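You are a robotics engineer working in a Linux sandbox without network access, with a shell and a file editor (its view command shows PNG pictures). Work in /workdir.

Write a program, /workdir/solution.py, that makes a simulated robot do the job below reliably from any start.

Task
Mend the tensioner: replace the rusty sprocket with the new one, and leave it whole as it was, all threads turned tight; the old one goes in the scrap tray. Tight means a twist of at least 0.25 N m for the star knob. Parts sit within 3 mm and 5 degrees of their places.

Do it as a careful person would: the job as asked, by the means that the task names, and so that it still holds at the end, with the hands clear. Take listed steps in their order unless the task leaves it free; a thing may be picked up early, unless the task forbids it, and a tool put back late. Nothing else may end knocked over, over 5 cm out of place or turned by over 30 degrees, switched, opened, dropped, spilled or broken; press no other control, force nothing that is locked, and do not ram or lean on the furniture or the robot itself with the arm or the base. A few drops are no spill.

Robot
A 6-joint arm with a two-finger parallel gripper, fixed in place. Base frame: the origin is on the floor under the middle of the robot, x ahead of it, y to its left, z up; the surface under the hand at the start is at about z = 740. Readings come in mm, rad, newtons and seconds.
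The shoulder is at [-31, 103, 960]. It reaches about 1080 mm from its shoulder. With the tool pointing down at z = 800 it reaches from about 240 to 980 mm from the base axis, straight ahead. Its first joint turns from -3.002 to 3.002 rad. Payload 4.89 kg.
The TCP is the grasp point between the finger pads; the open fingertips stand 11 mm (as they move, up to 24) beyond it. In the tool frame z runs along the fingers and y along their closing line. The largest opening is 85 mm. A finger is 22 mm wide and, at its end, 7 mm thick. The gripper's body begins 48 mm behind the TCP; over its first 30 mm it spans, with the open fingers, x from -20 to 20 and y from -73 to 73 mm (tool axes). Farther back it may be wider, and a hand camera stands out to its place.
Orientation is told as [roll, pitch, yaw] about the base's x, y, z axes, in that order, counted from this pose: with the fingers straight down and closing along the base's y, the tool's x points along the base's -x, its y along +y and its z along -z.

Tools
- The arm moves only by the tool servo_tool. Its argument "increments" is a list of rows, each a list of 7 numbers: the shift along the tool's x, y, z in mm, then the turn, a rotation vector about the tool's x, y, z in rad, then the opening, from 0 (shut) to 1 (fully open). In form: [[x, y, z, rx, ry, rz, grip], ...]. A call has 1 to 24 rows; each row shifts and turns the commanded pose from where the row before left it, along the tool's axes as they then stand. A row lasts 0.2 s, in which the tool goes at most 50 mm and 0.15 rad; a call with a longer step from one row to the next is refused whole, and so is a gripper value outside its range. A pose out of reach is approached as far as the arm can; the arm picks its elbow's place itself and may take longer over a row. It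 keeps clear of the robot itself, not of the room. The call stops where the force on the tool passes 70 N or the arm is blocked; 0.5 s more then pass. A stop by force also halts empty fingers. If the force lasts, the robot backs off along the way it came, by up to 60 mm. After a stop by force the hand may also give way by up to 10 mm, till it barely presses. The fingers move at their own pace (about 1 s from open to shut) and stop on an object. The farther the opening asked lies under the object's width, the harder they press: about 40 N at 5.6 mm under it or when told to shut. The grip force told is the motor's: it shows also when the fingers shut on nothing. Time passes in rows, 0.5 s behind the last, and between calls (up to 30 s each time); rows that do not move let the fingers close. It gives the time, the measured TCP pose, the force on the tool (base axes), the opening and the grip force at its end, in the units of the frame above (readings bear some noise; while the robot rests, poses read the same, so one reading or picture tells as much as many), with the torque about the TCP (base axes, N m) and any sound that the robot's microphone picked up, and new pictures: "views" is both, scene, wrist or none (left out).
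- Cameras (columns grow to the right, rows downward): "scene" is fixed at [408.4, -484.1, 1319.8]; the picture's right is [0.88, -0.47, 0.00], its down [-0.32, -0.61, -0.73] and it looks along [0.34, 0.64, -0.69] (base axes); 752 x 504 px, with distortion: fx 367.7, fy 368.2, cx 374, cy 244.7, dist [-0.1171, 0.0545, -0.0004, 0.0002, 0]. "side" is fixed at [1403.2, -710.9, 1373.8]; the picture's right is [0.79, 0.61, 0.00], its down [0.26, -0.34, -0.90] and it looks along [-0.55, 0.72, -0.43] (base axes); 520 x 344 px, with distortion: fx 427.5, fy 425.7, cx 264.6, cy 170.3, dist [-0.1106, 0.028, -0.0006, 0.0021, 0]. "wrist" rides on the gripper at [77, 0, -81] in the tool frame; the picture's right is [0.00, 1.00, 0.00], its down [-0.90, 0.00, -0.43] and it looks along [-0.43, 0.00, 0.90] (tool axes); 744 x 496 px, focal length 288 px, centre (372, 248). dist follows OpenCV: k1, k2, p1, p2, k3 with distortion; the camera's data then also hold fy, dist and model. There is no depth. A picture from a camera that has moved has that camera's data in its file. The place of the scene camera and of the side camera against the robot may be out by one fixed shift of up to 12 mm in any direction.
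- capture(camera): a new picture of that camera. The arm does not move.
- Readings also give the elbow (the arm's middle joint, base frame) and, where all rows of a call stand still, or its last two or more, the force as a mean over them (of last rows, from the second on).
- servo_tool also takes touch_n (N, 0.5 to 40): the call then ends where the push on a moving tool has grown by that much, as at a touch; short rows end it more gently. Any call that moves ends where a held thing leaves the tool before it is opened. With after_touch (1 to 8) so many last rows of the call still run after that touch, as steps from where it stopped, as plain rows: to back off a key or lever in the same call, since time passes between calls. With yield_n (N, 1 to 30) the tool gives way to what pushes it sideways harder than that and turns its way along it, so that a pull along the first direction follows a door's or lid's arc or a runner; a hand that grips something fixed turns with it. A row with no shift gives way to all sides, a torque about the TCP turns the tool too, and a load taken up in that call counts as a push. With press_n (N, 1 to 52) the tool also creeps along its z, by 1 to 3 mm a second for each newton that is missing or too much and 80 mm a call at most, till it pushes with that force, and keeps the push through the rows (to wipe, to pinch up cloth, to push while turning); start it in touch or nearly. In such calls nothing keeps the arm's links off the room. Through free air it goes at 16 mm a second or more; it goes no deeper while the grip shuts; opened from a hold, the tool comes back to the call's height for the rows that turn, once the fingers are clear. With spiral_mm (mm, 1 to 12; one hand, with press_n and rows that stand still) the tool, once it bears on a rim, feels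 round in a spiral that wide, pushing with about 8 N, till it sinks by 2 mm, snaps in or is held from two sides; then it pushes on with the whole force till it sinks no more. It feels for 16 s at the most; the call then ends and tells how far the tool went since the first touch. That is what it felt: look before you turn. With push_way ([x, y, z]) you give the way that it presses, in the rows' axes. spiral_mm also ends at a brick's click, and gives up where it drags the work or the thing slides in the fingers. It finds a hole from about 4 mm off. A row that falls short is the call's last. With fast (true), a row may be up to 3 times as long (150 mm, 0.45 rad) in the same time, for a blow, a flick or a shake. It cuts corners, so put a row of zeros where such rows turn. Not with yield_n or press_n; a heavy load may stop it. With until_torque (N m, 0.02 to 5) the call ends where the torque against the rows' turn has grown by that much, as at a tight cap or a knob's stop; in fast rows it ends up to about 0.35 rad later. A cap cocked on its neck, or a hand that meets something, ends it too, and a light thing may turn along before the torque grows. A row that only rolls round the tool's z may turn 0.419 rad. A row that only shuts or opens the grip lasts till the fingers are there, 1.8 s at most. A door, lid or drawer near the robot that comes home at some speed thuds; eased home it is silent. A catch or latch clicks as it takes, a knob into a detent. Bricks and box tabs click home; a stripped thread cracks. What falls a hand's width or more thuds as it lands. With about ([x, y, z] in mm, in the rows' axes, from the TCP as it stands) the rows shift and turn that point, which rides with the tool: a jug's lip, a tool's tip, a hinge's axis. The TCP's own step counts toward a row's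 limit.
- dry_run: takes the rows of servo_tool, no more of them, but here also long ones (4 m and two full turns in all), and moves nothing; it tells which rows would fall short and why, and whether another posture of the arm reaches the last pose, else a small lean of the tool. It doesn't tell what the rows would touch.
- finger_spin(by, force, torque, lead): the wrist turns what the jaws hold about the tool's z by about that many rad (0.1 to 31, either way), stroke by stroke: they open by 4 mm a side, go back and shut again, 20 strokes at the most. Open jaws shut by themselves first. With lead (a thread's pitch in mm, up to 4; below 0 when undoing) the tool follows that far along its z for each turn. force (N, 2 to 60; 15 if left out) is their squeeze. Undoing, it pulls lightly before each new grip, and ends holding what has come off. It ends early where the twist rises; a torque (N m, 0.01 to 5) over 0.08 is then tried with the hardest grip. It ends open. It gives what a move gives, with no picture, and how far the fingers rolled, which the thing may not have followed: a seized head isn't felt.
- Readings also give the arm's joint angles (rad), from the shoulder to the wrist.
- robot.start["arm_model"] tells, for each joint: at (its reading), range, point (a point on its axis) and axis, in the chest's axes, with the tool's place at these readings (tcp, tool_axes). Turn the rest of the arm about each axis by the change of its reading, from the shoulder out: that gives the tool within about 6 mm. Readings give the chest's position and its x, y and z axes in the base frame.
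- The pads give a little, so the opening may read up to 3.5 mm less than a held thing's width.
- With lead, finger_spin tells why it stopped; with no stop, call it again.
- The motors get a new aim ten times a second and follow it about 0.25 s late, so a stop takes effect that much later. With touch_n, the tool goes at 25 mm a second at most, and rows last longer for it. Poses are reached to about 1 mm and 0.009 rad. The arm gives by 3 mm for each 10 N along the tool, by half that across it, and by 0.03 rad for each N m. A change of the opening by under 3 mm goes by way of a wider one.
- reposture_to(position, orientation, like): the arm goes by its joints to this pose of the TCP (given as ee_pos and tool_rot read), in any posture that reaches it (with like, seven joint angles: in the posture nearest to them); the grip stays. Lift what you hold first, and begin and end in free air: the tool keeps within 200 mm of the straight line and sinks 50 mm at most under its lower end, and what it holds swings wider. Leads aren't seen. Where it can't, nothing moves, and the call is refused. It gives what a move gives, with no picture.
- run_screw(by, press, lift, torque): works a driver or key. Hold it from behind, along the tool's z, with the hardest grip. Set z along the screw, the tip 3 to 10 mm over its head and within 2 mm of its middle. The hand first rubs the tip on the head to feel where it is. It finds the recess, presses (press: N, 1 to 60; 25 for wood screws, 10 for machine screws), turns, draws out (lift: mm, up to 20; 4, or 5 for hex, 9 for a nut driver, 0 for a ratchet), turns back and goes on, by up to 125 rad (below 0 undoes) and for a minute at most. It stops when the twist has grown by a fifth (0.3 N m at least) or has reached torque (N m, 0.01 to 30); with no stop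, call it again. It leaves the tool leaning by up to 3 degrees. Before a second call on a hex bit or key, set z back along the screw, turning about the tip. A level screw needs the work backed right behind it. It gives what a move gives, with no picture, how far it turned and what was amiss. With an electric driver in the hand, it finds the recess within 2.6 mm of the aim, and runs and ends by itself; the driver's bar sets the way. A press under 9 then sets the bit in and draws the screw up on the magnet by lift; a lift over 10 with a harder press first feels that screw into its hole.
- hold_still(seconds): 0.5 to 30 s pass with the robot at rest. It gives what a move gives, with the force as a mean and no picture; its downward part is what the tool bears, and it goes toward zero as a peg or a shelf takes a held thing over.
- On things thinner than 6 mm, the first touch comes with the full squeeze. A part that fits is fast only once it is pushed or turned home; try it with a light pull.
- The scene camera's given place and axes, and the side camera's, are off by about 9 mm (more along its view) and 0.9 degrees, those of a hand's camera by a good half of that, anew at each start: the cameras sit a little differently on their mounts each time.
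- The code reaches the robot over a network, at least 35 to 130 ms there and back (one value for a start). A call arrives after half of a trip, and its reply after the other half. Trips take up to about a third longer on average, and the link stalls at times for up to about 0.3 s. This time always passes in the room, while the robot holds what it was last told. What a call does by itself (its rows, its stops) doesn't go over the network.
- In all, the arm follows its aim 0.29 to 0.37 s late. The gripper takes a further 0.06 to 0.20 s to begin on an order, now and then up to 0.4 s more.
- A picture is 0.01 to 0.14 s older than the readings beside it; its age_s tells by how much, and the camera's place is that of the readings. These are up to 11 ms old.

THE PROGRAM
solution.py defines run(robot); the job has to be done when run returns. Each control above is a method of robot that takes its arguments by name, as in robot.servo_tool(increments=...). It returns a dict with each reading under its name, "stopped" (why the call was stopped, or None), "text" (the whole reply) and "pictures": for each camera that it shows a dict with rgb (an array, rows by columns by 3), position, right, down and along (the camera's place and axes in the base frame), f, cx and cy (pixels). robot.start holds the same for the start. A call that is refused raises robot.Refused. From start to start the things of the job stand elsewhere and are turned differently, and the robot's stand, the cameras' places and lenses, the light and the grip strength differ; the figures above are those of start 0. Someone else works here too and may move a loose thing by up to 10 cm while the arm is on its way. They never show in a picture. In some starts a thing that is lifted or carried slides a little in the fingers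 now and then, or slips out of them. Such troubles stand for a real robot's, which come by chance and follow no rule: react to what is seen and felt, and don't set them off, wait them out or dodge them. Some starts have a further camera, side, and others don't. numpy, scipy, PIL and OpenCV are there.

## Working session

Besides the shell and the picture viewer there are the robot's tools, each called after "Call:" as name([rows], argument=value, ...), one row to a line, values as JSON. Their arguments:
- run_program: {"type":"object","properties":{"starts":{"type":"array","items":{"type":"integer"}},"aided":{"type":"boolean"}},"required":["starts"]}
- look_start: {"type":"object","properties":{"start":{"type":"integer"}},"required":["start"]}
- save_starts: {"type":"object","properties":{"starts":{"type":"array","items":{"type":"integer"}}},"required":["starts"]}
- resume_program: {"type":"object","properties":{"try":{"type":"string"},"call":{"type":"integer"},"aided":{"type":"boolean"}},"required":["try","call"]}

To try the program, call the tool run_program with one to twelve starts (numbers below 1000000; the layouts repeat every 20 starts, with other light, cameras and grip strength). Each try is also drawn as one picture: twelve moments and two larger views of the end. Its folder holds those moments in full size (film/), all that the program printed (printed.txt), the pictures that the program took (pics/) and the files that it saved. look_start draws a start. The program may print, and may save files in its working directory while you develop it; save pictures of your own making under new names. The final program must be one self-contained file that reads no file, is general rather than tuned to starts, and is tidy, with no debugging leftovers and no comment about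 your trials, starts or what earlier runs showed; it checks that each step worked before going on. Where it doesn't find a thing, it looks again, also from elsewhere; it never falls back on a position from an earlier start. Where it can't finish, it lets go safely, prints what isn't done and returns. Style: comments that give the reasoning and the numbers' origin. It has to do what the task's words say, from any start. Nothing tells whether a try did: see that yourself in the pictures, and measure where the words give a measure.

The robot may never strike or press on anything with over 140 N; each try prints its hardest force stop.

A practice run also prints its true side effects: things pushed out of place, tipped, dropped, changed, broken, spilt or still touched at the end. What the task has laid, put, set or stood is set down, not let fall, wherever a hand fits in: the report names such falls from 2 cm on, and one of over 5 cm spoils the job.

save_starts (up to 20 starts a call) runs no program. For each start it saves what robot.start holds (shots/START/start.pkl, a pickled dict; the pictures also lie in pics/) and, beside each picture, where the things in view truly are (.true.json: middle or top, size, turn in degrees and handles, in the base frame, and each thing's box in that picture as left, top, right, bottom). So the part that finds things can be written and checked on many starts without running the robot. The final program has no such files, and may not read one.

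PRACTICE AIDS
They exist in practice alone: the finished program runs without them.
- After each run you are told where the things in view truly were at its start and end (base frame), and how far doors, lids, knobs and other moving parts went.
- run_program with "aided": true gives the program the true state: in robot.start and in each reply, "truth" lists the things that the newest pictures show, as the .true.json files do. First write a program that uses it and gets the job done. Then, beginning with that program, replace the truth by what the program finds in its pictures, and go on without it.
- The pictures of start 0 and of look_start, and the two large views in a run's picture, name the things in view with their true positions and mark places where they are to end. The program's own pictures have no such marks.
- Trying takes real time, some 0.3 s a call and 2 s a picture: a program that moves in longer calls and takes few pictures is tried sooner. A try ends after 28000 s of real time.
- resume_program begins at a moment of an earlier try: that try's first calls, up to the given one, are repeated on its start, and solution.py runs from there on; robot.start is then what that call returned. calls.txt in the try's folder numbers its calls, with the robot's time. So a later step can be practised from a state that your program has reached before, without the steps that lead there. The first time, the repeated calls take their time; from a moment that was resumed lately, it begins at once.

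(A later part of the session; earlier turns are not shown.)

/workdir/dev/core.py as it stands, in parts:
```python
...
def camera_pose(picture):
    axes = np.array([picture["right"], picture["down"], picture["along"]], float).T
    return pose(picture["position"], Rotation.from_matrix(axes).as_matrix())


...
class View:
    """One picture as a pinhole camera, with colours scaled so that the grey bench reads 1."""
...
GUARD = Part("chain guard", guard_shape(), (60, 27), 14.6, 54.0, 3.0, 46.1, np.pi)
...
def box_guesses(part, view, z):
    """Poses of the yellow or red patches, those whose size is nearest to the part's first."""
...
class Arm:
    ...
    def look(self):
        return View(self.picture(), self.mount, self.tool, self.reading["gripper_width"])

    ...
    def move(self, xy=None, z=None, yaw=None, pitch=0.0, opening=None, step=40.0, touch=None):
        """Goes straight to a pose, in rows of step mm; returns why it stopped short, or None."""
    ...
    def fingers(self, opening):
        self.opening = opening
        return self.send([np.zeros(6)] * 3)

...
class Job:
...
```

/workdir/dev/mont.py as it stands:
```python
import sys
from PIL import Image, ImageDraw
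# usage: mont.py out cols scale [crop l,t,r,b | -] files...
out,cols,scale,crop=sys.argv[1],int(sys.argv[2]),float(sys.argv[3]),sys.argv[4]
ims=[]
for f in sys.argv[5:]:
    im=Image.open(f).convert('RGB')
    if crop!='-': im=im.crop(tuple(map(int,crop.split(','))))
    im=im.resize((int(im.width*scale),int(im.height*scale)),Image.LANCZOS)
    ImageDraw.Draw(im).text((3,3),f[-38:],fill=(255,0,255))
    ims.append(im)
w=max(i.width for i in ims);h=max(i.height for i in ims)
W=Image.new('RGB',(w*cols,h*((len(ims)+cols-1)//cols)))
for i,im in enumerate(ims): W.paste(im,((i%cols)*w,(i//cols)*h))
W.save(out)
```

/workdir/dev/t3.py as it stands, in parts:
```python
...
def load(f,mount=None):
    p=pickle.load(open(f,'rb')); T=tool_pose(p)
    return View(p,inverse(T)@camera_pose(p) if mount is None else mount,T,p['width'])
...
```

Call:
run_program(starts=[1,2,3,4], aided=true)

```text
start 1: the program ran to its end; ended at 730 s after 254 calls; force stops 0; side effects: none; picture: runs/010_start1/film.png
truly, at the start (base frame, mm): new sprocket middle [703.0, -89.0, 750.0], turned -21.0 degrees; chain guard middle [597.0, 138.0, 793.0], turned -45.0 degrees; star knob middle [615.0, 120.0, 814.0], turned -45.0 degrees; rusty sprocket middle [615.0, 120.0, 776.0], turned -45.0 degrees; scrap top [783.0, 33.0, 744.0], turned 150.0 degrees
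truly, at the end (base frame, mm): new sprocket middle [616.0, 120.0, 776.0], turned -22.0 degrees; chain guard middle [598.0, 138.0, 793.0], turned -45.0 degrees; star knob middle [615.0, 120.0, 814.0], turned 46.0 degrees; rusty sprocket middle [785.0, 32.0, 754.0], turned -45.0 degrees; scrap top [783.0, 33.0, 744.0], turned 150.0 degrees; scrap tray middle [783.0, 33.0, 755.0], turned 150.0 degrees; leaflet middle [854.0, 318.0, 873.0], turned -34.0 degrees
.0, 0.006, 0.44] F [0.0, -0.2, -0.2] Mz 0.02 w 56.6 0.1  
#233 703.6 tighten>spin [614.2, 120.0, 832.0] [0.0, 0.004, 0.277] F [0.1, 0.0, 0.5] Mz 0.02 w 57.6 0.0 the twist at the wrist rose to the torque asked for {'fingers rolled': 0.0}
#234 705.0 tighten>over_knob>view_axle [613.8, 120.0, 869.3] [0.0, 0.004, 0.277] F [0.5, 0.5, 0.1] Mz 0.02 w 57.6 0.1  
#235 706.7 tighten>over_knob>view_axle [620.5, 126.0, 868.9] [0.0, 0.003, 0.78] F [-0.7, 0.6, 1.1] Mz 0.01 w 85.1 0.1  
#236 707.8 tighten>over_knob>view_axle [620.6, 125.9, 856.8] [0.0, 0.004, 0.779] F [0.0, 0.1, 0.3] Mz -0.02 w 85.1 0.0  
#237 PIC tighten>over_knob>view_axle
#238 710.1 tighten>over_knob [614.5, 120.5, 857.4] [0.0, 0.004, 0.293] F [0.1, -0.2, 0.1] Mz 0.01 w 57.0 0.1  
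#239 711.2 tighten>over_knob>settle [614.5, 120.7, 855.7] [0.0, 0.004, 0.295] F [-0.3, 0.5, -0.3] Mz 0.03 w 57.0 0.0  
#240 712.3 tighten>over_knob>settle [615.3, 121.1, 854.6] [0.0, 0.004, 0.295] F [0.0, -0.3, -0.3] Mz -0.02 w 57.0 0.1  
#241 713.4 tighten>over_knob>settle [615.7, 120.2, 854.5] [0.0, 0.004, 0.295] F [-0.3, 0.4, -0.2] Mz -0.04 w 57.0 0.1  
#242 714.5 tighten>over_knob>settle [615.2, 119.9, 855.2] [0.0, 0.004, 0.295] F [0.3, -0.9, 0.8] Mz 0.01 w 57.0 0.0  
#243 715.7 tighten>over_knob>settle [615.2, 119.9, 855.2] [0.0, 0.004, 0.295] F [-0.7, 0.8, -0.1] Mz -0.01 w 57.0 0.1  
#244 716.8 tighten>over_knob>settle [615.2, 119.9, 855.2] [0.0, 0.004, 0.295] F [-0.2, 0.2, -1.1] Mz 0.01 w 57.0 0.1  
#245 717.9 tighten>over_knob>settle [615.2, 119.9, 855.2] [0.0, 0.004, 0.295] F [-0.4, 0.4, 0.1] Mz 0.01 w 57.0 0.0  
#246 719.9 tighten>over_knob [614.7, 120.5, 833.0] [0.0, 0.004, 0.295] F [-0.2, -0.5, -0.2] Mz 0.0 w 57.0 0.0  
NOTE knob -0.7944235645807112
#247 721.8 tighten>fingers [614.8, 120.1, 833.0] [0.0, 0.004, 0.293] F [0.3, 0.0, -1.1] Mz 0.11 w 39.0 34.9  
#248 723.0 tighten [614.8, 120.1, 832.9] [0.002, 0.003, 0.287] F [-0.4, 1.0, -0.5] Mz 0.36 w 39.0 34.6  
#249 724.1 tighten [614.7, 120.1, 832.7] [0.002, 0.003, 0.262] F [-1.1, -2.8, -0.5] Mz 0.31 w 39.0 34.7  
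#250 725.2 tighten [614.8, 120.1, 832.6] [0.0, 0.002, 0.241] F [0.7, -0.3, -0.1] Mz 0.56 w 39.0 34.8  
NOTE twist 0.56
#251 726.9 tighten>fingers [614.6, 120.4, 832.6] [0.0, 0.002, 0.222] F [0.8, 0.0, 0.3] Mz -0.01 w 56.6 0.1  
#252 728.2 overlook [614.5, 120.4, 869.1] [0.0, 0.002, 0.222] F [-0.5, 0.3, -0.3] Mz 0.01 w 56.6 0.0  
#253 730.0 overlook [586.1, 92.7, 939.0] [0.0, 0.002, 0.78] F [-0.4, 0.1, 0.7] Mz 0.0 w 85.4 0.1  
#254 PIC overlook
NOTE end

start 2: the program ran to its end; ended at 767 s after 266 calls; force stops 0; side effects: none; picture: runs/010_start2/film.png
truly, at the start (base frame, mm): new sprocket middle [806.0, 184.0, 750.0], turned -29.0 degrees; chain guard middle [668.0, 209.0, 793.0], turned -45.0 degrees; star knob middle [686.0, 191.0, 814.0], turned -45.0 degrees; rusty sprocket middle [686.0, 191.0, 776.0], turned -45.0 degrees; scrap top [728.0, 38.0, 744.0], turned 30.0 degrees; scrap tray middle [728.0, 38.0, 755.0], turned 30.0 degrees
truly, at the end (base frame, mm): new sprocket middle [686.0, 191.0, 776.0], turned -29.0 degrees; chain guard middle [668.0, 208.0, 793.0], turned -45.0 degrees; star knob middle [686.0, 191.0, 814.0], turned 46.0 degrees; rusty sprocket middle [729.0, 40.0, 754.0], turned -45.0 degrees; scrap top [728.0, 38.0, 744.0], turned 30.0 degrees; scrap tray middle [728.0, 38.0, 755.0], turned 30.0 degrees; leaflet middle [986.0, 370.0, 873.0], turned -53.0 degrees
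PIC tighten>over_knob>view_axle
#245 725.5 tighten>over_knob [685.8, 190.0, 858.2] [0.0, -0.003, 0.644] F [-1.0, -0.6, 0.1] Mz -0.01 w 57.1 0.0  
#246 726.7 tighten>over_knob>settle [685.0, 190.7, 856.1] [0.0, -0.003, 0.644] F [0.4, -0.6, -0.9] Mz -0.01 w 57.1 0.0  
#247 727.9 tighten>over_knob>settle [686.5, 190.7, 855.9] [0.0, -0.003, 0.644] F [0.1, 0.1, -1.1] Mz 0.0 w 57.1 0.0  
#248 729.1 tighten>over_knob>settle [686.5, 190.7, 855.9] [0.0, -0.003, 0.644] F [-0.5, -0.7, 0.2] Mz 0.03 w 57.1 0.0  
#249 730.3 tighten>over_knob>settle [685.8, 191.4, 856.0] [0.0, -0.003, 0.644] F [-0.1, -0.5, 0.5] Mz 0.05 w 57.1 0.0  
#250 732.3 tighten>over_knob [685.7, 191.5, 834.5] [0.0, -0.003, 0.644] F [-0.1, -0.1, -0.2] Mz 0.02 w 57.1 0.1  
#251 746.2 tighten>spin [685.8, 191.2, 834.4] [0.0, -0.003, 0.338] F [0.6, 0.5, 0.3] Mz 0.02 w 57.5 0.1 the twist at the wrist rose to the torque asked for {'fingers rolled': 0.14}
#252 747.6 tighten>over_knob>view_axle [685.9, 192.5, 870.1] [0.0, -0.003, 0.338] F [0.2, 0.9, 0.0] Mz 0.0 w 57.5 0.0  
#253 749.3 tighten>over_knob>view_axle [692.4, 197.2, 869.4] [0.0, -0.004, 0.796] F [-0.7, 0.2, 0.3] Mz 0.0 w 85.3 0.1  
#254 750.5 tighten>over_knob>view_axle [692.1, 197.0, 857.2] [0.0, -0.002, 0.796] F [-0.7, 0.4, 0.3] Mz -0.05 w 85.3 0.1  
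#255 PIC tighten>over_knob>view_axle
#256 752.8 tighten>over_knob [686.3, 191.3, 857.7] [0.0, -0.003, 0.307] F [-0.4, 0.5, 0.3] Mz 0.03 w 57.4 0.1  
#257 754.0 tighten>over_knob>settle [686.6, 191.2, 856.8] [0.0, -0.003, 0.307] F [-0.4, 0.0, -0.1] Mz 0.0 w 57.4 0.1  
#258 755.2 tighten>over_knob>settle [685.9, 190.7, 855.8] [0.0, -0.003, 0.307] F [0.2, 0.0, 0.2] Mz -0.01 w 57.4 0.1  
#259 757.2 tighten>over_knob [685.8, 191.0, 834.6] [0.0, -0.003, 0.307] F [-0.4, 0.6, 0.4] Mz 0.01 w 57.4 0.2  
NOTE knob -0.13047900005267365
#260 759.2 tighten>fingers [685.7, 191.2, 834.7] [0.0, -0.003, 0.307] F [-0.3, 0.5, 0.1] Mz -0.06 w 39.3 39.3  
#261 760.3 tighten [685.6, 191.2, 834.5] [0.002, -0.004, 0.293] F [-0.4, -1.6, 0.2] Mz 0.3 w 39.3 38.6  
#262 761.5 tighten [685.6, 191.2, 834.3] [0.002, 0.002, 0.269] F [-0.5, -1.6, -0.7] Mz 0.43 w 39.3 39.0  
NOTE twist 0.43
#263 763.3 tighten>fingers [685.6, 191.1, 834.3] [0.002, 0.002, 0.258] F [1.1, 0.2, -0.2] Mz -0.02 w 56.8 0.1  
#264 764.7 overlook [686.9, 190.9, 870.1] [0.002, 0.002, 0.258] F [0.5, -0.3, -0.5] Mz -0.02 w 56.8 0.0  
#265 766.5 overlook [658.6, 162.1, 940.4] [0.0, 0.002, 0.794] F [-0.6, 0.2, 1.3] Mz 0.02 w 85.5 0.1  
#266 PIC overlook
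NOTE end

start 3: the program ran to its end; ended at 80 s after 51 calls; force stops 0; side effects: none; picture: runs/010_start3/film.png
truly, at the start (base frame, mm): new sprocket middle [387.0, 562.0, 750.0], turned 120.0 degrees; chain guard middle [275.0, 570.0, 793.0], turned 0.0 degrees; star knob middle [300.0, 570.0, 814.0], turned 0.0 degrees; rusty sprocket middle [301.0, 570.0, 776.0], turned 0.0 degrees; scrap top [509.0, 575.0, 744.0], turned -174.0 degrees
truly, at the end (base frame, mm): new sprocket middle [387.0, 562.0, 750.0], turned 120.0 degrees; chain guard middle [275.0, 570.0, 793.0], turned 0.0 degrees; star knob middle [300.0, 570.0, 814.0], turned 0.0 degrees; rusty sprocket middle [301.0, 570.0, 776.0], turned 0.0 degrees; scrap top [509.0, 575.0, 744.0], turned -174.0 degrees
 685.7, 994.2] [-0.103, -0.517, 1.592] F [0.6, -0.2, -0.4] Mz -0.04 w 85.0 0.0  
#20 PIC find_tensioner
#21 30.0 find_tensioner [-247.0, 659.5, 965.2] [-0.276, -0.735, 2.074] F [0.2, 0.9, -0.6] Mz 0.01 w 85.0 0.0  
#22 PIC find_tensioner
#23 32.6 find_tensioner [-20.9, 680.4, 998.1] [-0.096, -0.878, 1.54] F [-0.4, -0.5, 0.6] Mz 0.0 w 85.0 0.1  
#24 PIC find_tensioner
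#25 34.4 find_tensioner [-29.6, 682.1, 996.6] [-0.101, -0.882, 1.557] F [0.2, 0.2, 0.0] Mz -0.01 w 85.0 0.0  
#26 PIC find_tensioner
#27 36.1 find_tensioner [-53.4, 685.3, 994.1] [-0.129, -0.895, 1.627] F [0.4, 0.1, 0.7] Mz -0.03 w 85.0 0.1  
#28 PIC find_tensioner
#29 39.1 find_tensioner [-349.5, 612.1, 936.9] [-0.291, -0.435, 2.234] F [-0.7, 0.3, -0.1] Mz -0.01 w 85.0 0.1  
#30 PIC find_tensioner
#31 42.0 find_tensioner [-56.0, 684.8, 993.2] [-0.099, -0.557, 1.583] F [0.6, 0.3, 0.2] Mz -0.02 w 85.0 0.1  
#32 PIC find_tensioner
#33 46.4 find_tensioner [-543.7, 395.0, 842.5] [-0.361, -0.25, 2.824] F [0.4, -1.2, 0.1] Mz -0.02 w 85.0 0.0  
#34 PIC find_tensioner
#35 52.0 find_tensioner [235.2, 588.0, 988.6] [0.14, -0.546, 0.89] F [-0.4, 0.6, -0.9] Mz 0.03 w 85.0 0.1  
#36 PIC find_tensioner
#37 55.6 find_tensioner>_measure2>measure [-64.4, 806.2, 937.8] [-0.293, -0.197, 2.291] F [0.2, -1.1, 0.3] Mz -0.02 w 85.0 0.1  
#38 PIC find_tensioner>_measure2>measure
#39 59.3 find_tensioner>_measure2>measure [-72.6, 841.5, 880.8] [-0.215, 0.281, -2.505] F [-0.2, 0.2, -0.4] Mz -0.03 w 85.0 0.0  
#40 PIC find_tensioner>_measure2>measure
#41 62.6 find_tensioner>_measure2>measure [-45.0, 828.6, 894.4] [-0.386, -0.425, 3.023] F [0.1, 0.0, 0.0] Mz 0.01 w 85.0 0.1  
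#42 PIC find_tensioner>_measure2>measure
#43 66.2 find_tensioner>_measure2>measure [-74.6, 851.6, 879.8] [-0.174, -0.304, 1.836] F [0.5, 0.1, 0.3] Mz 0.03 w 85.0 0.1  
#44 PIC find_tensioner>_measure2>measure
#45 69.1 find_tensioner>_measure2>measure [-48.7, 889.5, 939.3] [0.049, -0.002, 1.168] F [-0.7, 0.4, -0.4] Mz -0.01 w 85.0 0.1  
#46 PIC find_tensioner>_measure2>measure
#47 72.2 find_tensioner>_measure2>measure [-72.2, 841.2, 882.0] [0.297, -0.192, 0.283] F [-0.3, -0.3, 0.9] Mz 0.03 w 85.0 0.0  
#48 PIC find_tensioner>_measure2>measure
NOTE measure failed
#49 78.8 find_tensioner [-567.3, 105.1, 738.0] [-0.316, -0.047, -2.897] F [0.3, 0.4, 0.8] Mz -0.01 w 85.0 0.0  
#50 79.7 find_tensioner [-567.2, 105.5, 738.2] [-0.316, -0.049, -2.899] F [-0.3, -0.5, 0.7] Mz -0.01 w 85.0 0.1  
#51 PIC find_tensioner
the tensioner is nowhere to be seen
NOTE end

start 4: the program ran to its end; ended at 1121 s after 234 calls; force stops 0; side effects: none; picture: runs/010_start4/film.png
truly, at the start (base frame, mm): new sprocket middle [780.0, 135.0, 750.0], turned 89.0 degrees; chain guard middle [633.0, 173.0, 793.0], turned -45.0 degrees; star knob middle [651.0, 156.0, 814.0], turned -45.0 degrees; rusty sprocket middle [651.0, 155.0, 776.0], turned -45.0 degrees; scrap top [856.0, -7.0, 744.0], turned -45.0 degrees
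truly, at the end (base frame, mm): new sprocket middle [780.0, 135.0, 750.0], turned 89.0 degrees; chain guard middle [633.0, 173.0, 793.0], turned -45.0 degrees; star knob middle [651.0, 156.0, 823.0], turned 124.0 degrees; rusty sprocket middle [651.0, 155.0, 776.0], turned -45.0 degrees; scrap top [856.0, -7.0, 744.0], turned -45.0 degrees; leaflet middle [811.0, 354.0, 873.0], turned -49.0 degrees; scrap tray middle [856.0, -7.0, 755.0], turned -45.0 degrees
 0.0 the twist at the wrist rose to the torque asked for {'fingers rolled': -3.002}
#218 1035.5 get>lift_off>unscrew>over_knob>view_axle [650.4, 155.4, 870.1] [0.005, -0.005, 0.719] F [-0.4, 0.2, -0.1] Mz -0.01 w 57.7 0.0  
#219 1036.7 get>lift_off>unscrew>over_knob>view_axle [655.8, 162.1, 869.9] [-0.002, 0.002, 0.773] F [0.7, 0.6, 0.1] Mz 0.01 w 85.2 0.0  
#220 1037.8 get>lift_off>unscrew>over_knob>view_axle [656.1, 161.1, 858.0] [-0.002, 0.002, 0.773] F [0.5, 0.3, -0.4] Mz -0.01 w 85.2 0.0  
#221 PIC put_aside>get>lift_off>unscrew>over_knob>view_axle
#222 1039.8 put_aside>get>lift_off>unscrew>over_knob [651.1, 155.8, 858.3] [-0.002, 0.0, 0.586] F [1.0, 0.2, 1.0] Mz 0.02 w 57.2 0.0  
#223 1041.0 de>get>lift_off>unscrew>over_knob>settle [650.4, 155.9, 865.0] [-0.002, 0.0, 0.588] F [-0.3, -0.6, 0.6] Mz 0.03 w 57.2 0.0  
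#224 1042.9 put_aside>get>lift_off>unscrew>over_knob [650.3, 155.8, 843.3] [-0.002, 0.0, 0.588] F [0.4, 0.5, -0.3] Mz -0.01 w 57.2 0.0  
#225 1076.5 put_aside>get>lift_off>unscrew>spin [650.8, 155.6, 843.9] [0.0, -0.007, 0.129] F [-0.7, 0.3, 0.8] Mz 0.01 w 57.7 0.0 it turns too hard, or the strokes slip, at about 0.94 N m {'fingers rolled': -2.269}
#226 1077.9 get>lift_off>unscrew>over_knob>view_axle [650.8, 155.8, 869.8] [0.0, -0.007, 0.129] F [0.3, -0.1, 0.7] Mz 0.01 w 57.7 0.1  
#227 1079.8 get>lift_off>unscrew>over_knob>view_axle [656.0, 161.5, 870.0] [0.002, -0.005, 0.77] F [-0.4, -0.6, -0.4] Mz 0.01 w 85.0 0.0  
#228 1081.0 get>lift_off>unscrew>over_knob>view_axle [656.2, 161.5, 857.8] [0.002, -0.005, 0.77] F [0.5, -0.1, -0.2] Mz -0.03 w 85.0 0.1  
#229 PIC put_aside>get>lift_off>unscrew>over_knob>view_axle
#230 1082.9 put_aside>get>lift_off>unscrew>over_knob [650.1, 155.5, 858.3] [-0.002, -0.002, 0.581] F [-0.4, 0.2, -0.1] Mz -0.01 w 57.1 0.1  
#231 1084.1 de>get>lift_off>unscrew>over_knob>settle [650.0, 155.5, 865.0] [-0.002, -0.002, 0.581] F [-0.3, -0.4, -0.3] Mz 0.0 w 57.1 0.1  
#232 1085.2 de>get>lift_off>unscrew>over_knob>settle [651.0, 155.4, 865.0] [-0.002, -0.002, 0.581] F [-0.4, -0.1, -0.2] Mz 0.01 w 57.1 0.1  
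#233 1087.2 put_aside>get>lift_off>unscrew>over_knob [650.9, 155.6, 843.5] [-0.002, -0.002, 0.581] F [-0.1, 0.5, -0.2] Mz 0.02 w 57.1 0.0  
#234 1121.3 put_aside>get>lift_off>unscrew>spin [650.4, 155.6, 844.0] [0.007, 0.002, 0.728] F [-0.4, -0.2, 0.4] Mz 0.03 w 57.1 0.1 it turns too hard, or the strokes slip, at about 0.96 N m {'fingers rolled': -3.002}
Trying again: the star knob does not come off.
too many
NOTE end
```

```bash
cd /workdir; for s in 1 2 3 4; do echo == $s; grep -E "NOTE|Trying|>spin|feel_in" runs/010_start$s/printed.txt | cut -c1-230; done; head -24 runs/010_start3/printed.txt | cut -c1-200
```

```text
== 1
NOTE frame err u,v,z,deg [-0.21  0.1 ] -0.86 -0.16 mount [ 75.56  -1.54 -83.94]
#35 115.0 put_aside>get>lift_off>unscrew>spin [614.8, 120.3, 837.9] [-0.014, 0.007, 2.522] F [0.5, 0.6, 0.4] Mz 0.01 w 57.6 0.0  {'fingers rolled': -14.312}
#43 196.1 put_aside>get>lift_off>unscrew>spin [615.0, 120.4, 841.4] [-0.017, -0.003, 2.688] F [-0.5, -0.4, -0.4] Mz 0.0 w 57.6 0.2  {'fingers rolled': -14.835}
#51 259.9 put_aside>get>lift_off>unscrew>spin [615.7, 120.4, 848.1] [0.0, 0.004, 2.677] F [-0.1, -0.7, 0.2] Mz 0.0 w 39.2 34.5 it has come off its thread and is still held {'fingers rolled': -11.519}
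NOTE slide new sprocket [-1.12 -0.01  0.63] 0.775
NOTE seated new sprocket [0.22 0.11 0.4 ]
NOTE slide spacer collar [-3.51  0.05  3.88] 0.8583333333333333
NOTE seated spacer collar [-0.45 -0.29 -0.1 ]
NOTE slide chain guard [-0.1   0.07 -0.3 ] 0.9607843137254902
NOTE seated chain guard [ 0.43  0.15 -0.1 ]
NOTE slide star knob [ 0.25 -0.   -0.11] 0.9743589743589743
NOTE seated star knob [-0.09 -0.25  0.61]
#215 592.7 tighten>spin [615.3, 120.3, 841.1] [0.004, -0.003, -2.7] F [0.0, -0.7, 0.7] Mz 0.0 w 57.9 0.0  {'fingers rolled': 19.199}
#224 675.9 tighten>spin [614.9, 120.2, 834.7] [-0.005, 0.012, -2.697] F [-0.8, 0.1, -0.2] Mz 0.01 w 58.1 0.0  {'fingers rolled': 18.85}
#233 703.6 tighten>spin [614.2, 120.0, 832.0] [0.0, 0.004, 0.277] F [0.1, 0.0, 0.5] Mz 0.02 w 57.6 0.0 the twist at the wrist rose to the torque asked for {'fingers rolled': 0.0}
NOTE knob -0.7944235645807112
NOTE twist 0.56
NOTE end
== 2
NOTE frame err u,v,z,deg [-0.06  0.09] -0.26 0.24 mount [ 77.88  -2.43 -85.04]
#37 121.6 put_aside>get>lift_off>unscrew>spin [686.1, 191.0, 838.0] [0.005, 0.009, 2.691] F [-0.4, 0.5, -0.5] Mz -0.03 w 57.7 0.0  {'fingers rolled': -14.486}
#50 210.5 put_aside>get>lift_off>unscrew>spin [685.7, 191.0, 842.7] [-0.005, 0.007, 2.686] F [-0.9, 0.8, 0.7] Mz -0.03 w 57.9 0.1  {'fingers rolled': -14.661}
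#59 277.1 put_aside>get>lift_off>unscrew>spin [685.9, 191.0, 849.9] [0.009, 0.002, 2.662] F [0.0, -0.2, -0.6] Mz 0.01 w 39.0 38.6 it has come off its thread and is still held {'fingers rolled': -11.519}
NOTE slide new sprocket [-1.02  0.02  0.58] 0.9583333333333334
NOTE seated new sprocket [-0.04  0.03  0.2 ]
NOTE slide spacer collar [-4.07  0.22  4.43] 0.8083333333333333
#175 478.3 mount>feel_in [685.0, 190.0, 812.1] [0.0, -0.014, 0.789] F [0.8, 0.8, 1.3] Mz -0.01 w 21.8 39.5 stopped in row 5: it sank and bears again, or is held from two sides; the commanded pose is now the measured one 
NOTE seated spacer collar [-0.19 -0.8   0.01]
NOTE slide chain guard [ 0.02 -0.1  -0.54] 0.9702970297029703
NOTE seated chain guard [ 0.07 -0.22 -0.2 ]
NOTE slide star knob [ 0.44 -0.03 -0.41] 0.9583333333333334
NOTE seated star knob [-0.18 -0.33  0.5 ]
#228 627.7 tighten>spin [685.8, 190.9, 839.5] [-0.002, -0.014, -2.512] F [0.3, -0.9, 0.7] Mz 0.02 w 57.5 0.0  {'fingers rolled': 19.024}
#239 714.4 tighten>spin [685.7, 190.9, 835.6] [-0.007, -0.005, -2.503] F [0.0, 0.2, 0.3] Mz -0.01 w 57.5 0.0  {'fingers rolled': 18.85}
#251 746.2 tighten>spin [685.8, 191.2, 834.4] [0.0, -0.003, 0.338] F [0.6, 0.5, 0.3] Mz 0.02 w 57.5 0.1 the twist at the wrist rose to the torque asked for {'fingers rolled': 0.14}
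NOTE knob -0.13047900005267365
NOTE twist 0.43
NOTE end
== 3
NOTE measure failed
NOTE measure failed
NOTE end
== 4
NOTE frame err u,v,z,deg [0.02 0.08] -0.23 -0.44 mount [ 79.07   3.86 -77.27]
#35 118.8 put_aside>get>lift_off>unscrew>spin [651.0, 155.8, 838.9] [0.012, 0.0, 2.691] F [0.4, 0.8, -0.1] Mz 0.0 w 57.5 0.0  {'fingers rolled': -14.486}
#43 199.2 put_aside>get>lift_off>unscrew>spin [650.4, 155.6, 842.5] [-0.008, -0.01, 2.684] F [-1.0, 0.0, 0.4] Mz 0.01 w 57.6 0.0  {'fingers rolled': -14.661}
#52 289.4 put_aside>get>lift_off>unscrew>spin [650.9, 155.7, 844.6] [0.011, -0.01, 0.663] F [-0.3, -0.2, -1.3] Mz 0.01 w 57.5 0.1 the twist at the wrist rose to the torque asked for {'fingers rolled': -11.99}
#61 336.1 put_aside>get>lift_off>unscrew>spin [650.5, 155.3, 843.8] [0.002, 0.001, 1.089] F [0.2, -0.9, 0.3] Mz -0.01 w 57.3 0.1 the twist at the wrist rose to the torque asked for {'fingers rolled': -3.002}
#69 382.5 put_aside>get>lift_off>unscrew>spin [650.5, 155.3, 844.6] [0.002, -0.005, 1.08] F [0.2, -0.1, -0.8] Mz 0.03 w 57.9 0.0 it turns too hard, or the strokes slip, at about 0.96 N m {'fingers rolled': -3.002}
#79 428.0 put_aside>get>lift_off>unscrew>spin [650.4, 155.6, 843.3] [0.006, 0.005, 0.714] F [-0.3, 0.2, -0.1] Mz -0.01 w 57.6 0.0 the twist at the wrist rose to the torque asked for {'fingers rolled': -3.002}
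#87 472.4 put_aside>get>lift_off>unscrew>spin [650.6, 155.7, 844.6] [-0.007, 0.002, 1.096] F [-0.2, 0.1, -0.7] Mz 0.0 w 57.7 0.1 the twist at the wrist rose to the torque asked for {'fingers rolled': -3.002}
Trying again: the star knob does not come off.
#105 526.9 put_aside>get>lift_off>unscrew>spin [650.6, 155.4, 843.9] [0.005, -0.002, 0.728] F [-0.3, -0.2, 0.7] Mz 0.03 w 57.3 0.1 the twist at the wrist rose to the torque asked for {'fingers rolled': -3.002}
#113 569.5 put_aside>get>lift_off>unscrew>spin [650.5, 155.5, 843.8] [-0.002, -0.005, 0.126] F [0.0, 0.3, 0.1] Mz -0.01 w 57.8 0.1 it turns too hard, or the strokes slip, at about 0.95 N m {'fingers rolled': -2.269}
#121 615.5 put_aside>get>lift_off>unscrew>spin [650.6, 156.6, 843.4] [0.005, -0.005, 0.681] F [-0.3, 0.1, 0.3] Mz 0.03 w 57.5 0.0 it turns too hard, or the strokes slip, at about 0.94 N m {'fingers rolled': -2.531}
#134 665.5 put_aside>get>lift_off>unscrew>spin [651.1, 156.1, 843.9] [0.005, -0.007, 0.691] F [-0.6, 0.1, -0.1] Mz -0.01 w 57.5 0.1 it turns too hard, or the strokes slip, at about 0.95 N m {'fingers rolled': -2.531}
#142 709.5 put_aside>get>lift_off>unscrew>spin [650.6, 155.9, 843.1] [0.0, -0.005, 0.696] F [0.2, -0.6, -0.4] Mz 0.02 w 57.6 0.0 it turns too hard, or the strokes slip, at about 0.96 N m {'fingers rolled': -2.531}
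#150 752.0 put_aside>get>lift_off>unscrew>spin [650.3, 155.3, 843.3] [0.002, 0.002, 0.14] F [-0.3, -0.2, 1.6] Mz -0.01 w 57.2 0.0 it turns too hard, or the strokes slip, at about 0.95 N m {'fingers rolled': -2.269}
#164 802.4 put_aside>get>lift_off>unscrew>spin [650.6, 155.6, 843.4] [0.005, -0.002, 0.719] F [-0.3, 0.2, 0.0] Mz 0.0 w 57.7 0.0 the twist at the wrist rose to the torque asked for {'fingers rolled': -3.002}
Trying again: the star knob does not come off.
#179 853.4 put_aside>get>lift_off>unscrew>spin [650.7, 155.5, 843.5] [0.003, 0.002, 0.729] F [0.3, -0.1, -0.7] Mz 0.01 w 57.4 0.1 the twist at the wrist rose to the torque asked for {'fingers rolled': -3.002}
#187 895.6 put_aside>get>lift_off>unscrew>spin [651.1, 155.5, 842.9] [0.0, -0.005, 0.131] F [-0.2, 0.0, -0.1] Mz 0.0 w 57.5 0.0 it turns too hard, or the strokes slip, at about 0.94 N m {'fingers rolled': -2.269}
#201 947.6 put_aside>get>lift_off>unscrew>spin [650.7, 155.8, 844.2] [0.005, -0.007, 0.726] F [-0.4, 0.1, 0.4] Mz -0.04 w 57.3 0.0 it turns too hard, or the strokes slip, at about 0.96 N m {'fingers rolled': -3.002}
#209 991.3 put_aside>get>lift_off>unscrew>spin [650.6, 155.7, 844.6] [0.007, 0.004, 0.73] F [0.4, 0.4, -0.2] Mz 0.01 w 57.0 0.2 the twist at the wrist rose to the torque asked for {'fingers rolled': -3.002}
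#217 1034.1 put_aside>get>lift_off>unscrew>spin [650.4, 155.5, 843.6] [0.007, -0.006, 0.719] F [-0.1, 0.4, -0.3] Mz 0.02 w 57.7 0.0 the twist at the wrist rose to the torque asked for {'fingers rolled': -3.002}
#225 1076.5 put_aside>get>lift_off>unscrew>spin [650.8, 155.6, 843.9] [0.0, -0.007, 0.129] F [-0.7, 0.3, 0.8] Mz 0.01 w 57.7 0.0 it turns too hard, or the strokes slip, at about 0.94 N m {'fingers rolled': -2.269}
#234 1121.3 put_aside>get>lift_off>unscrew>spin [650.4, 155.6, 844.0] [0.007, 0.002, 0.728] F [-0.4, -0.2, 0.4] Mz 0.03 w 57.1 0.1 it turns too hard, or the strokes slip, at about 0.96 N m {'fingers rolled': -3.002}
Trying again: the star knob does not come off.
NOTE end
#1 PIC _init2>__init__>__init__
#2 PIC find_tensioner
#3 2.6 find_tensioner [71.3, 393.5, 1094.3] [0.0, -0.007, 0.042] F [1.0, 0.2, 0.3] Mz -0.01 w 85.0 0.0  
#4 PIC find_tensioner
#5 6.8 find_tensioner>_measure2>measure [-55.4, 868.7, 1007.6] [0.039, -0.007, 1.613] F [-0.7, 0.2, -0.2] Mz 0.03 w 85.0 0.2  
#6 PIC find_tensioner>_measure2>measure
#7 10.5 find_tensioner>_measure2>measure [-61.3, 888.0, 943.1] [-0.005, -0.038, -3.124] F [0.6, 0.1, -0.3] Mz 0.02 w 85.0 0.1  
#8 PIC find_tensioner>_measure2>measure
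#9 13.8 find_tensioner>_measure2>measure [-42.5, 864.0, 957.5] [0.035, -0.475, 2.192] F [-0.3, 0.0, -0.8] Mz 0.04 w 85.0 0.0  
#10 PIC find_tensioner>_measure2>measure
#11 17.4 find_tensioner>_measure2>measure [-56.8, 895.0, 937.9] [0.042, -0.002, 1.187] F [1.5, 0.2, -0.2] Mz 0.04 w 85.0 0.1  
#12 PIC find_tensioner>_measure2>measure
#13 18.7 find_tensioner>_measure2>measure [-55.3, 894.2, 938.9] [0.042, 0.0, 1.173] F [-0.2, 0.9, -0.3] Mz -0.01 w 85.0 0.1  
#14 PIC find_tensioner>_measure2>measure
#15 21.9 find_tensioner>_measure2>measure [-78.4, 845.9, 883.5] [0.299, -0.19, 0.288] F [-0.1, -0.8, 0.1] Mz 0.01 w 85.0 0.0  
#16 PIC find_tensioner>_measure2>measure
NOTE measure failed
#17 26.0 find_tensioner [-93.5, 686.2, 989.5] [-0.126, -0.499, 1.66] F [0.2, 0.0, 0.3] Mz -0.02 w 85.0 0.1  
#18 PIC find_tensioner
#19 27.6 find_tensioner [-61.9, 685.7, 994.2] [-0.103, -0.517, 1.592] F [0.6, -0.2, -0.4] Mz -0.04 w 85.0 0.0  
#20 PIC find_tensioner
#21 30.0 find_tensioner [-247.0, 659.5, 965.2] [-0.276, -0.735, 2.074] F [0.2, 0.9, -0.6] Mz 0.01 w 85.0 0.0  
#22 PIC find_tensioner
#23 32.6 find_tensioner [-20.9, 680.4, 998.1] [-0.096, -0.878, 1.54] F [-0.4, -0.5, 0.6] Mz 0.0 w 85.0 0.1  
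```

```bash
cd /workdir; python3 -c "
import pickle,numpy as np
for s in range(20):
    d=pickle.load(open(f'shots/{s}/start.pkl','rb'))
    print(s,d['ee_pos'],d['tool_rot'],d['joint angles'],d['elbow'],d['chest position'],list(d['pictures']))
print(d.keys()); print(d['arm_model'])
"; ls runs/010_start4 | head -50 | tr '\n' ' '; python3 dev/mont.py v/a.png 3 1.5 230,120,520,400 runs/010_start4/v029.png runs/010_start4/v047.png runs/010_start4/v056.png runs/010_start4/v065.png runs/010_start4/v229.png runs/009_start0/v058.png
```

```text
0 [295.0, 386.7, 1009.1] [0.0, 0.0, 0.002] [0.724, -0.087, 0.0, 2.002, 1.915, 1.571, 0.723] [28.9, -18.7, 1381.9] [-0.0, 0.0, 959.9] ['scene', 'wrist', 'side']
1 [417.3, 205.8, 1039.3] [0.0, 0.0, 0.0] [0.192, -0.215, 0.0, 2.026, 1.812, 1.571, 0.192] [-29.9, -10.8, 1374.5] [-0.0, -0.2, 960.0] ['scene', 'wrist', 'side']
2 [536.9, 161.0, 1052.9] [0.003, 0.0, 0.002] [0.054, 0.009, 0.0, 1.794, 1.803, 1.567, 0.054] [63.4, 6.1, 1386.2] [0.0, -0.0, 959.9] ['scene', 'wrist', 'side']
3 [-38.5, 474.0, 1109.4] [0.0, 0.0, 0.0] [1.496, -0.059, 0.0, 1.714, 1.655, 1.571, 1.496] [52.5, -22.0, 1383.5] [-0.0, 0.0, 960.1] ['scene', 'wrist', 'side']
4 [509.6, -303.3, 1056.8] [0.0, 0.0, 0.0] [-0.843, 0.101, 0.0, 1.686, 1.787, 1.571, -0.843] [93.3, -25.2, 1384.5] [0.1, 0.1, 959.9] ['scene', 'wrist', 'side']
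5 [377.8, -242.6, 1033.1] [0.0, 0.0, 0.0] [-0.995, -0.244, 0.0, 2.066, 1.82, 1.571, -0.995] [9.4, 91.8, 1370.0] [-0.0, -0.1, 959.8] ['scene', 'wrist', 'side']
6 [559.4, 31.8, 1058.9] [-0.001, 0.0, 0.0] [-0.208, -0.002, 0.0, 1.787, 1.787, 1.571, -0.206] [60.6, 6.2, 1386.3] [0.3, 0.2, 960.1] ['scene', 'wrist', 'side']
7 [497.5, -207.4, 1043.0] [-0.002, 0.0, 0.0] [-0.723, -0.033, 0.0, 1.861, 1.829, 1.571, -0.723] [55.2, 15.8, 1384.7] [0.0, 0.0, 960.0] ['scene', 'wrist', 'side']
8 [571.5, -227.6, 1067.2] [0.0, 0.0, 0.0] [-0.661, 0.138, 0.0, 1.618, 1.756, 1.571, -0.661] [109.7, -32.1, 1381.5] [0.1, 0.1, 960.0] ['scene', 'wrist', 'side']
9 [366.4, -393.5, 1113.4] [0.0, 0.0, 0.0] [-1.182, -0.026, 0.0, 1.672, 1.646, 1.571, -1.182] [62.0, 11.9, 1387.4] [0.1, -0.1, 959.9] ['scene', 'wrist', 'side']
10 [444.9, -88.8, 1075.0] [0.0, 0.0, 0.0] [-0.572, -0.279, 0.0, 1.981, 1.702, 1.571, -0.572] [-36.1, 69.1, 1369.0] [-0.0, -0.1, 960.0] ['scene', 'wrist', 'side']
11 [459.3, -321.5, 1037.3] [0.0, 0.0, 0.0] [-0.942, 0.04, 0.0, 1.801, 1.843, 1.571, -0.942] [75.8, -11.3, 1384.4] [-0.0, 0.0, 960.0] ['scene', 'wrist', 'side']
12 [343.8, 307.8, 1057.2] [0.0, 0.0, 0.0] [0.501, -0.208, 0.0, 1.976, 1.766, 1.571, 0.501] [-19.9, -36.1, 1372.7] [0.0, 0.1, 960.1] ['scene', 'wrist', 'side']
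13 [468.4, -436.7, 1024.7] [0.0, 0.0, 0.0] [-1.045, 0.25, 0.0, 1.592, 1.841, 1.571, -1.045] [119.4, -86.5, 1373.1] [-0.1, 0.1, 959.9] ['scene', 'wrist', 'side']
14 [340.5, 381.7, 1049.8] [0.0, 0.0, 0.001] [0.651, -0.063, 0.0, 1.871, 1.808, 1.571, 0.649] [33.9, -10.9, 1384.2] [-0.1, 0.0, 959.9] ['scene', 'wrist', 'side']
15 [429.3, 411.9, 1042.9] [0.0, 0.0, 0.0] [0.595, 0.134, 0.0, 1.684, 1.819, 1.571, 0.595] [102.9, 39.3, 1381.9] [-0.0, -0.0, 960.0] ['scene', 'wrist', 'side']
16 [559.4, 32.2, 1055.1] [0.0, 0.0, 0.0] [-0.206, 0.0, 0.0, 1.796, 1.796, 1.571, -0.206] [62.2, 5.8, 1385.0] [0.2, 0.2, 960.0] ['scene', 'wrist', 'side']
17 [517.1, -184.7, 1113.6] [0.0, 0.0, 0.0] [-0.658, -0.038, 0.0, 1.684, 1.646, 1.571, -0.658] [52.6, 15.9, 1384.8] [0.0, -0.0, 960.0] ['scene', 'wrist', 'side']
18 [498.4, 74.6, 1091.6] [0.0, 0.0, 0.0] [-0.138, -0.155, 0.0, 1.845, 1.689, 1.571, -0.138] [-3.1, 17.1, 1381.8] [0.0, 0.0, 960.0] ['scene', 'wrist', 'side']
19 [470.8, -46.5, 1034.4] [-0.002, 0.0, 0.002] [-0.443, -0.209, 0.0, 2.037, 1.827, 1.571, -0.445] [-18.3, 41.6, 1376.2] [0.1, 0.1, 960.0] ['scene', 'wrist', 'side']
dict_keys(['stopped', 'text', 'clock', 'ee_pos', 'tool_rot', 'force', 'moment', 'gripper_width', 'grip_force', 'joint angles', 'elbow', 'chest position', 'chest axes', 'pictures', 'arm_model'])
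{'at': [-0.44279, -0.20892, 0.0, 2.0361, 1.82806, 1.57167, -0.44436], 'range': [[-2.96706, 2.96706], [-1.65806, 1.95477], [0.0, 0.0], [0.03491, 2.86234], [-1.15192, 4.76475], [-2.96706, 2.96706], [-3.05433, 3.05433]], 'point': [[60.0, 0.0, 0.0], [119.1, 124.7, 0.0], [119.1, 124.7, 0.0], [-16.7, 44.1, 415.8], [326.0, -118.4, 316.4], [380.4, -3.6, 316.4], [470.8, -46.6, 216.5]], 'axis': [[0.0, 0.0, 1.0], [0.4285, 0.9035, 0.0], [0.0, 0.0, 0.0], [0.4285, 0.9035, 0.0], [-0.4285, -0.9035, 0.0], [-0.9035, 0.4285, -0.001], [0.0005, -0.0011, -1.0]], 'slides': [False, False, False, False, False, False, False], 'tcp': [470.9, -46.8, 74.4], 'tool_axes': [[-1.0, -0.0016, -0.0005], [-0.0016, 1.0, -0.0011], [0.0005, -0.0011, -1.0]]}
calls.txt film film.png pics printed.txt solution.py v001.png v002.png v004.png v006.png v008.png v010.png v012.png v014.png v016.png v018.png v020.png v022.png v024.png v027.png v031.png v039.png v047.png v056.png v065.png v073.png v083.png v090.png v093.png v097.png v109.png v117.png v125.png v138.png v146.png v154.png v167.png v170.png v174.png v183.png v191.png v205.png v213.png v221.png v229.png views.pkl Traceback (most recent call last):
  File "/workdir/dev/mont.py", line 7, in <module>
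    im=Image.open(f).convert('RGB')
       ~~~~~~~~~~^^^
    fp = builtins.open(filename, "rb")
FileNotFoundError: [Errno 2] No such file or directory: 'runs/010_start4/v029.png'
```

View /workdir/v/a.png

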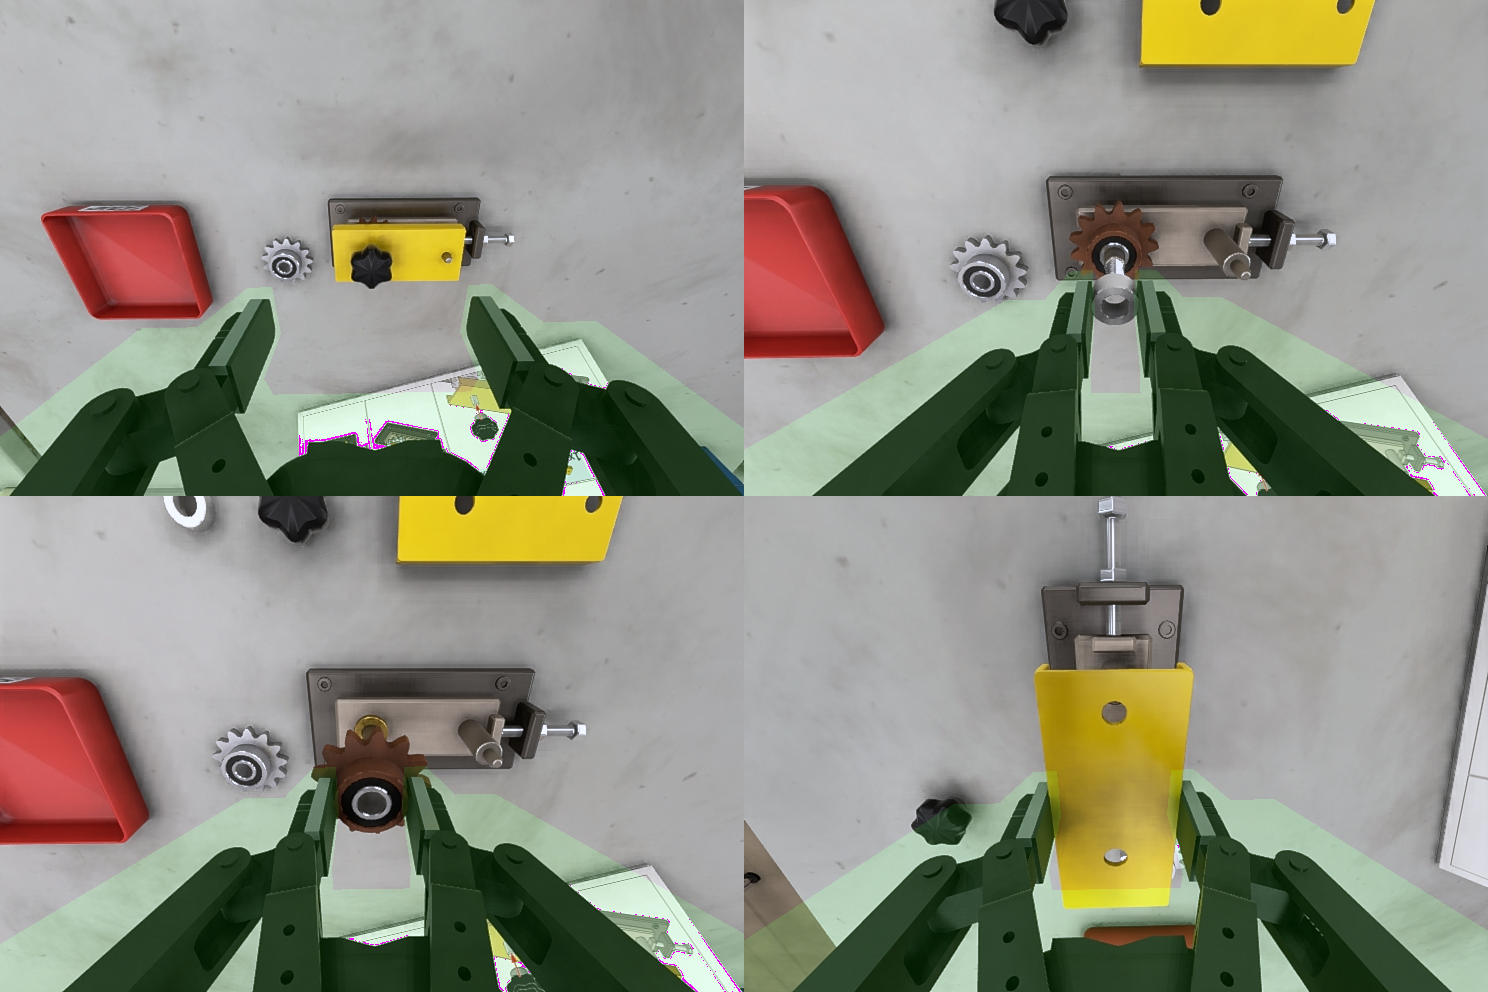

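View /workdir/runs/010_start3/film.png

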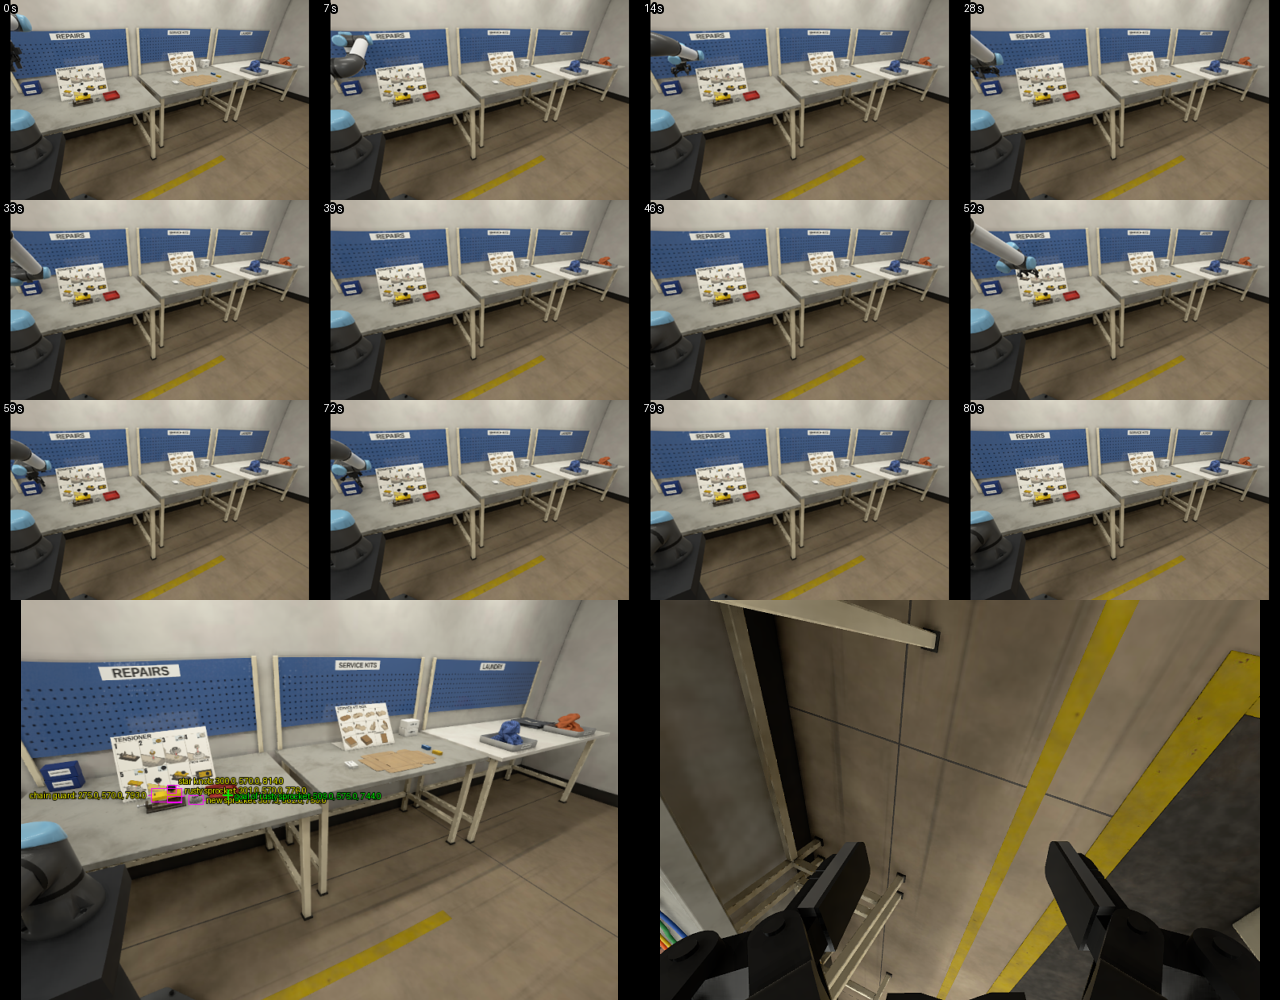

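```bash
cd /workdir; cat > dev/e8.py <<'E'

def run(robot):
    np.set_printoptions(precision=2,suppress=True,linewidth=200)
    job=Job(robot); arm=job.arm; level=786
    for name,p in robot.start['pictures'].items():
        v=View(p,camera_pose(p)) if name!='wrist' else arm.look()
        print(name,[a[:2,3] for a in box_guesses(GUARD,v,level)[:3]])
    send=arm.send
    def s(rows,**k):
        r=send(rows,**k); print(len(rows),arm.reading['text']); return r
    arm.send=s
    print(arm.move([510,70],1030,0.14,-0.05))
    print(arm.aim)
    arm.fingers(85)
E
cat dev/core.py dev/e8.py > solution.py;  python3 dev/mont.py v/a.png 3 1.5 230,120,520,400 runs/010_start4/v031.png runs/010_start4/v047.png runs/010_start4/v056.png runs/010_start4/v065.png runs/010_start4/v229.png runs/009_start0/v058.png
```

```text
(no output)
```

Call:
run_program(starts=[3], aided=true)

```text
start 3: the program ran to its end; ended at 3 s after 4 calls; force stops 0; side effects: none; picture: runs/011_start3/film.png
truly, at the start (base frame, mm): new sprocket middle [387.0, 562.0, 750.0], turned 120.0 degrees; chain guard middle [275.0, 570.0, 793.0], turned 0.0 degrees; star knob middle [300.0, 570.0, 814.0], turned 0.0 degrees; rusty sprocket middle [301.0, 570.0, 776.0], turned 0.0 degrees; scrap top [509.0, 575.0, 744.0], turned -174.0 degrees
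truly, at the end (base frame, mm): new sprocket middle [387.0, 562.0, 750.0], turned 120.0 degrees; chain guard middle [275.0, 570.0, 793.0], turned 0.0 degrees; star knob middle [300.0, 570.0, 814.0], turned 0.0 degrees; rusty sprocket middle [301.0, 570.0, 776.0], turned 0.0 degrees; scrap top [509.0, 575.0, 744.0], turned -174.0 degrees
scene [array([433.31, 749.25]), array([1735.08,  506.89]), array([112.21, 782.72])]
wrist [array([270.47, 568.97]), array([-209.53,  139.49]), array([457.76, 713.59])]
side [array([304.52, 553.08]), array([539.91, 105.01]), array([465.42, 700.86])]
19 clock: 1.9
ee_pos: [70.9, 394.2, 1094.6]
tool_rot: [0.0, -0.007, 0.026]
force: [1.1, 0.2, 0.3]
moment: [-0.01, 0.01, -0.01]
gripper_width: 85.0
grip_force: 0.0
joint angles: [1.201, -0.286, 0.0, 1.937, 1.655, 1.578, 1.175]
elbow: [13.0, -105.6, 1369.3]
out of reach, approached as far as the arm can: row 4 (row 4: the arm would meet the robot's body; short by 16.0 mm and 0.0 rad)
joints allow a turn about the tool's z of: [1.745, -4.189]
chest position: [-0.0, 0.0, 960.1]
chest axes: [[1.0, 0.0, 0.0], [0.0, 1.0, 0.0], [0.0, 0.0, 1.0]]
None
[ 510.     70.   1030.      0.     -0.05    0.14]
3 clock: 3.2
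ee_pos: [70.8, 394.1, 1094.5]
tool_rot: [-0.002, -0.009, 0.026]
force: [-0.9, 0.2, -0.6]
mean force: [-0.08, -0.09, -0.07]
moment: [0.02, 0.04, 0.04]
gripper_width: 85.0
grip_force: 0.1
joint angles: [1.203, -0.284, 0.0, 1.936, 1.653, 1.58, 1.176]
elbow: [13.0, -105.6, 1369.3]
joints allow a turn about the tool's z of: [1.745, -4.189]
chest position: [-0.0, 0.0, 960.1]
chest axes: [[1.0, 0.0, 0.0], [0.0, 1.0, 0.0], [0.0, 0.0, 1.0]]
```

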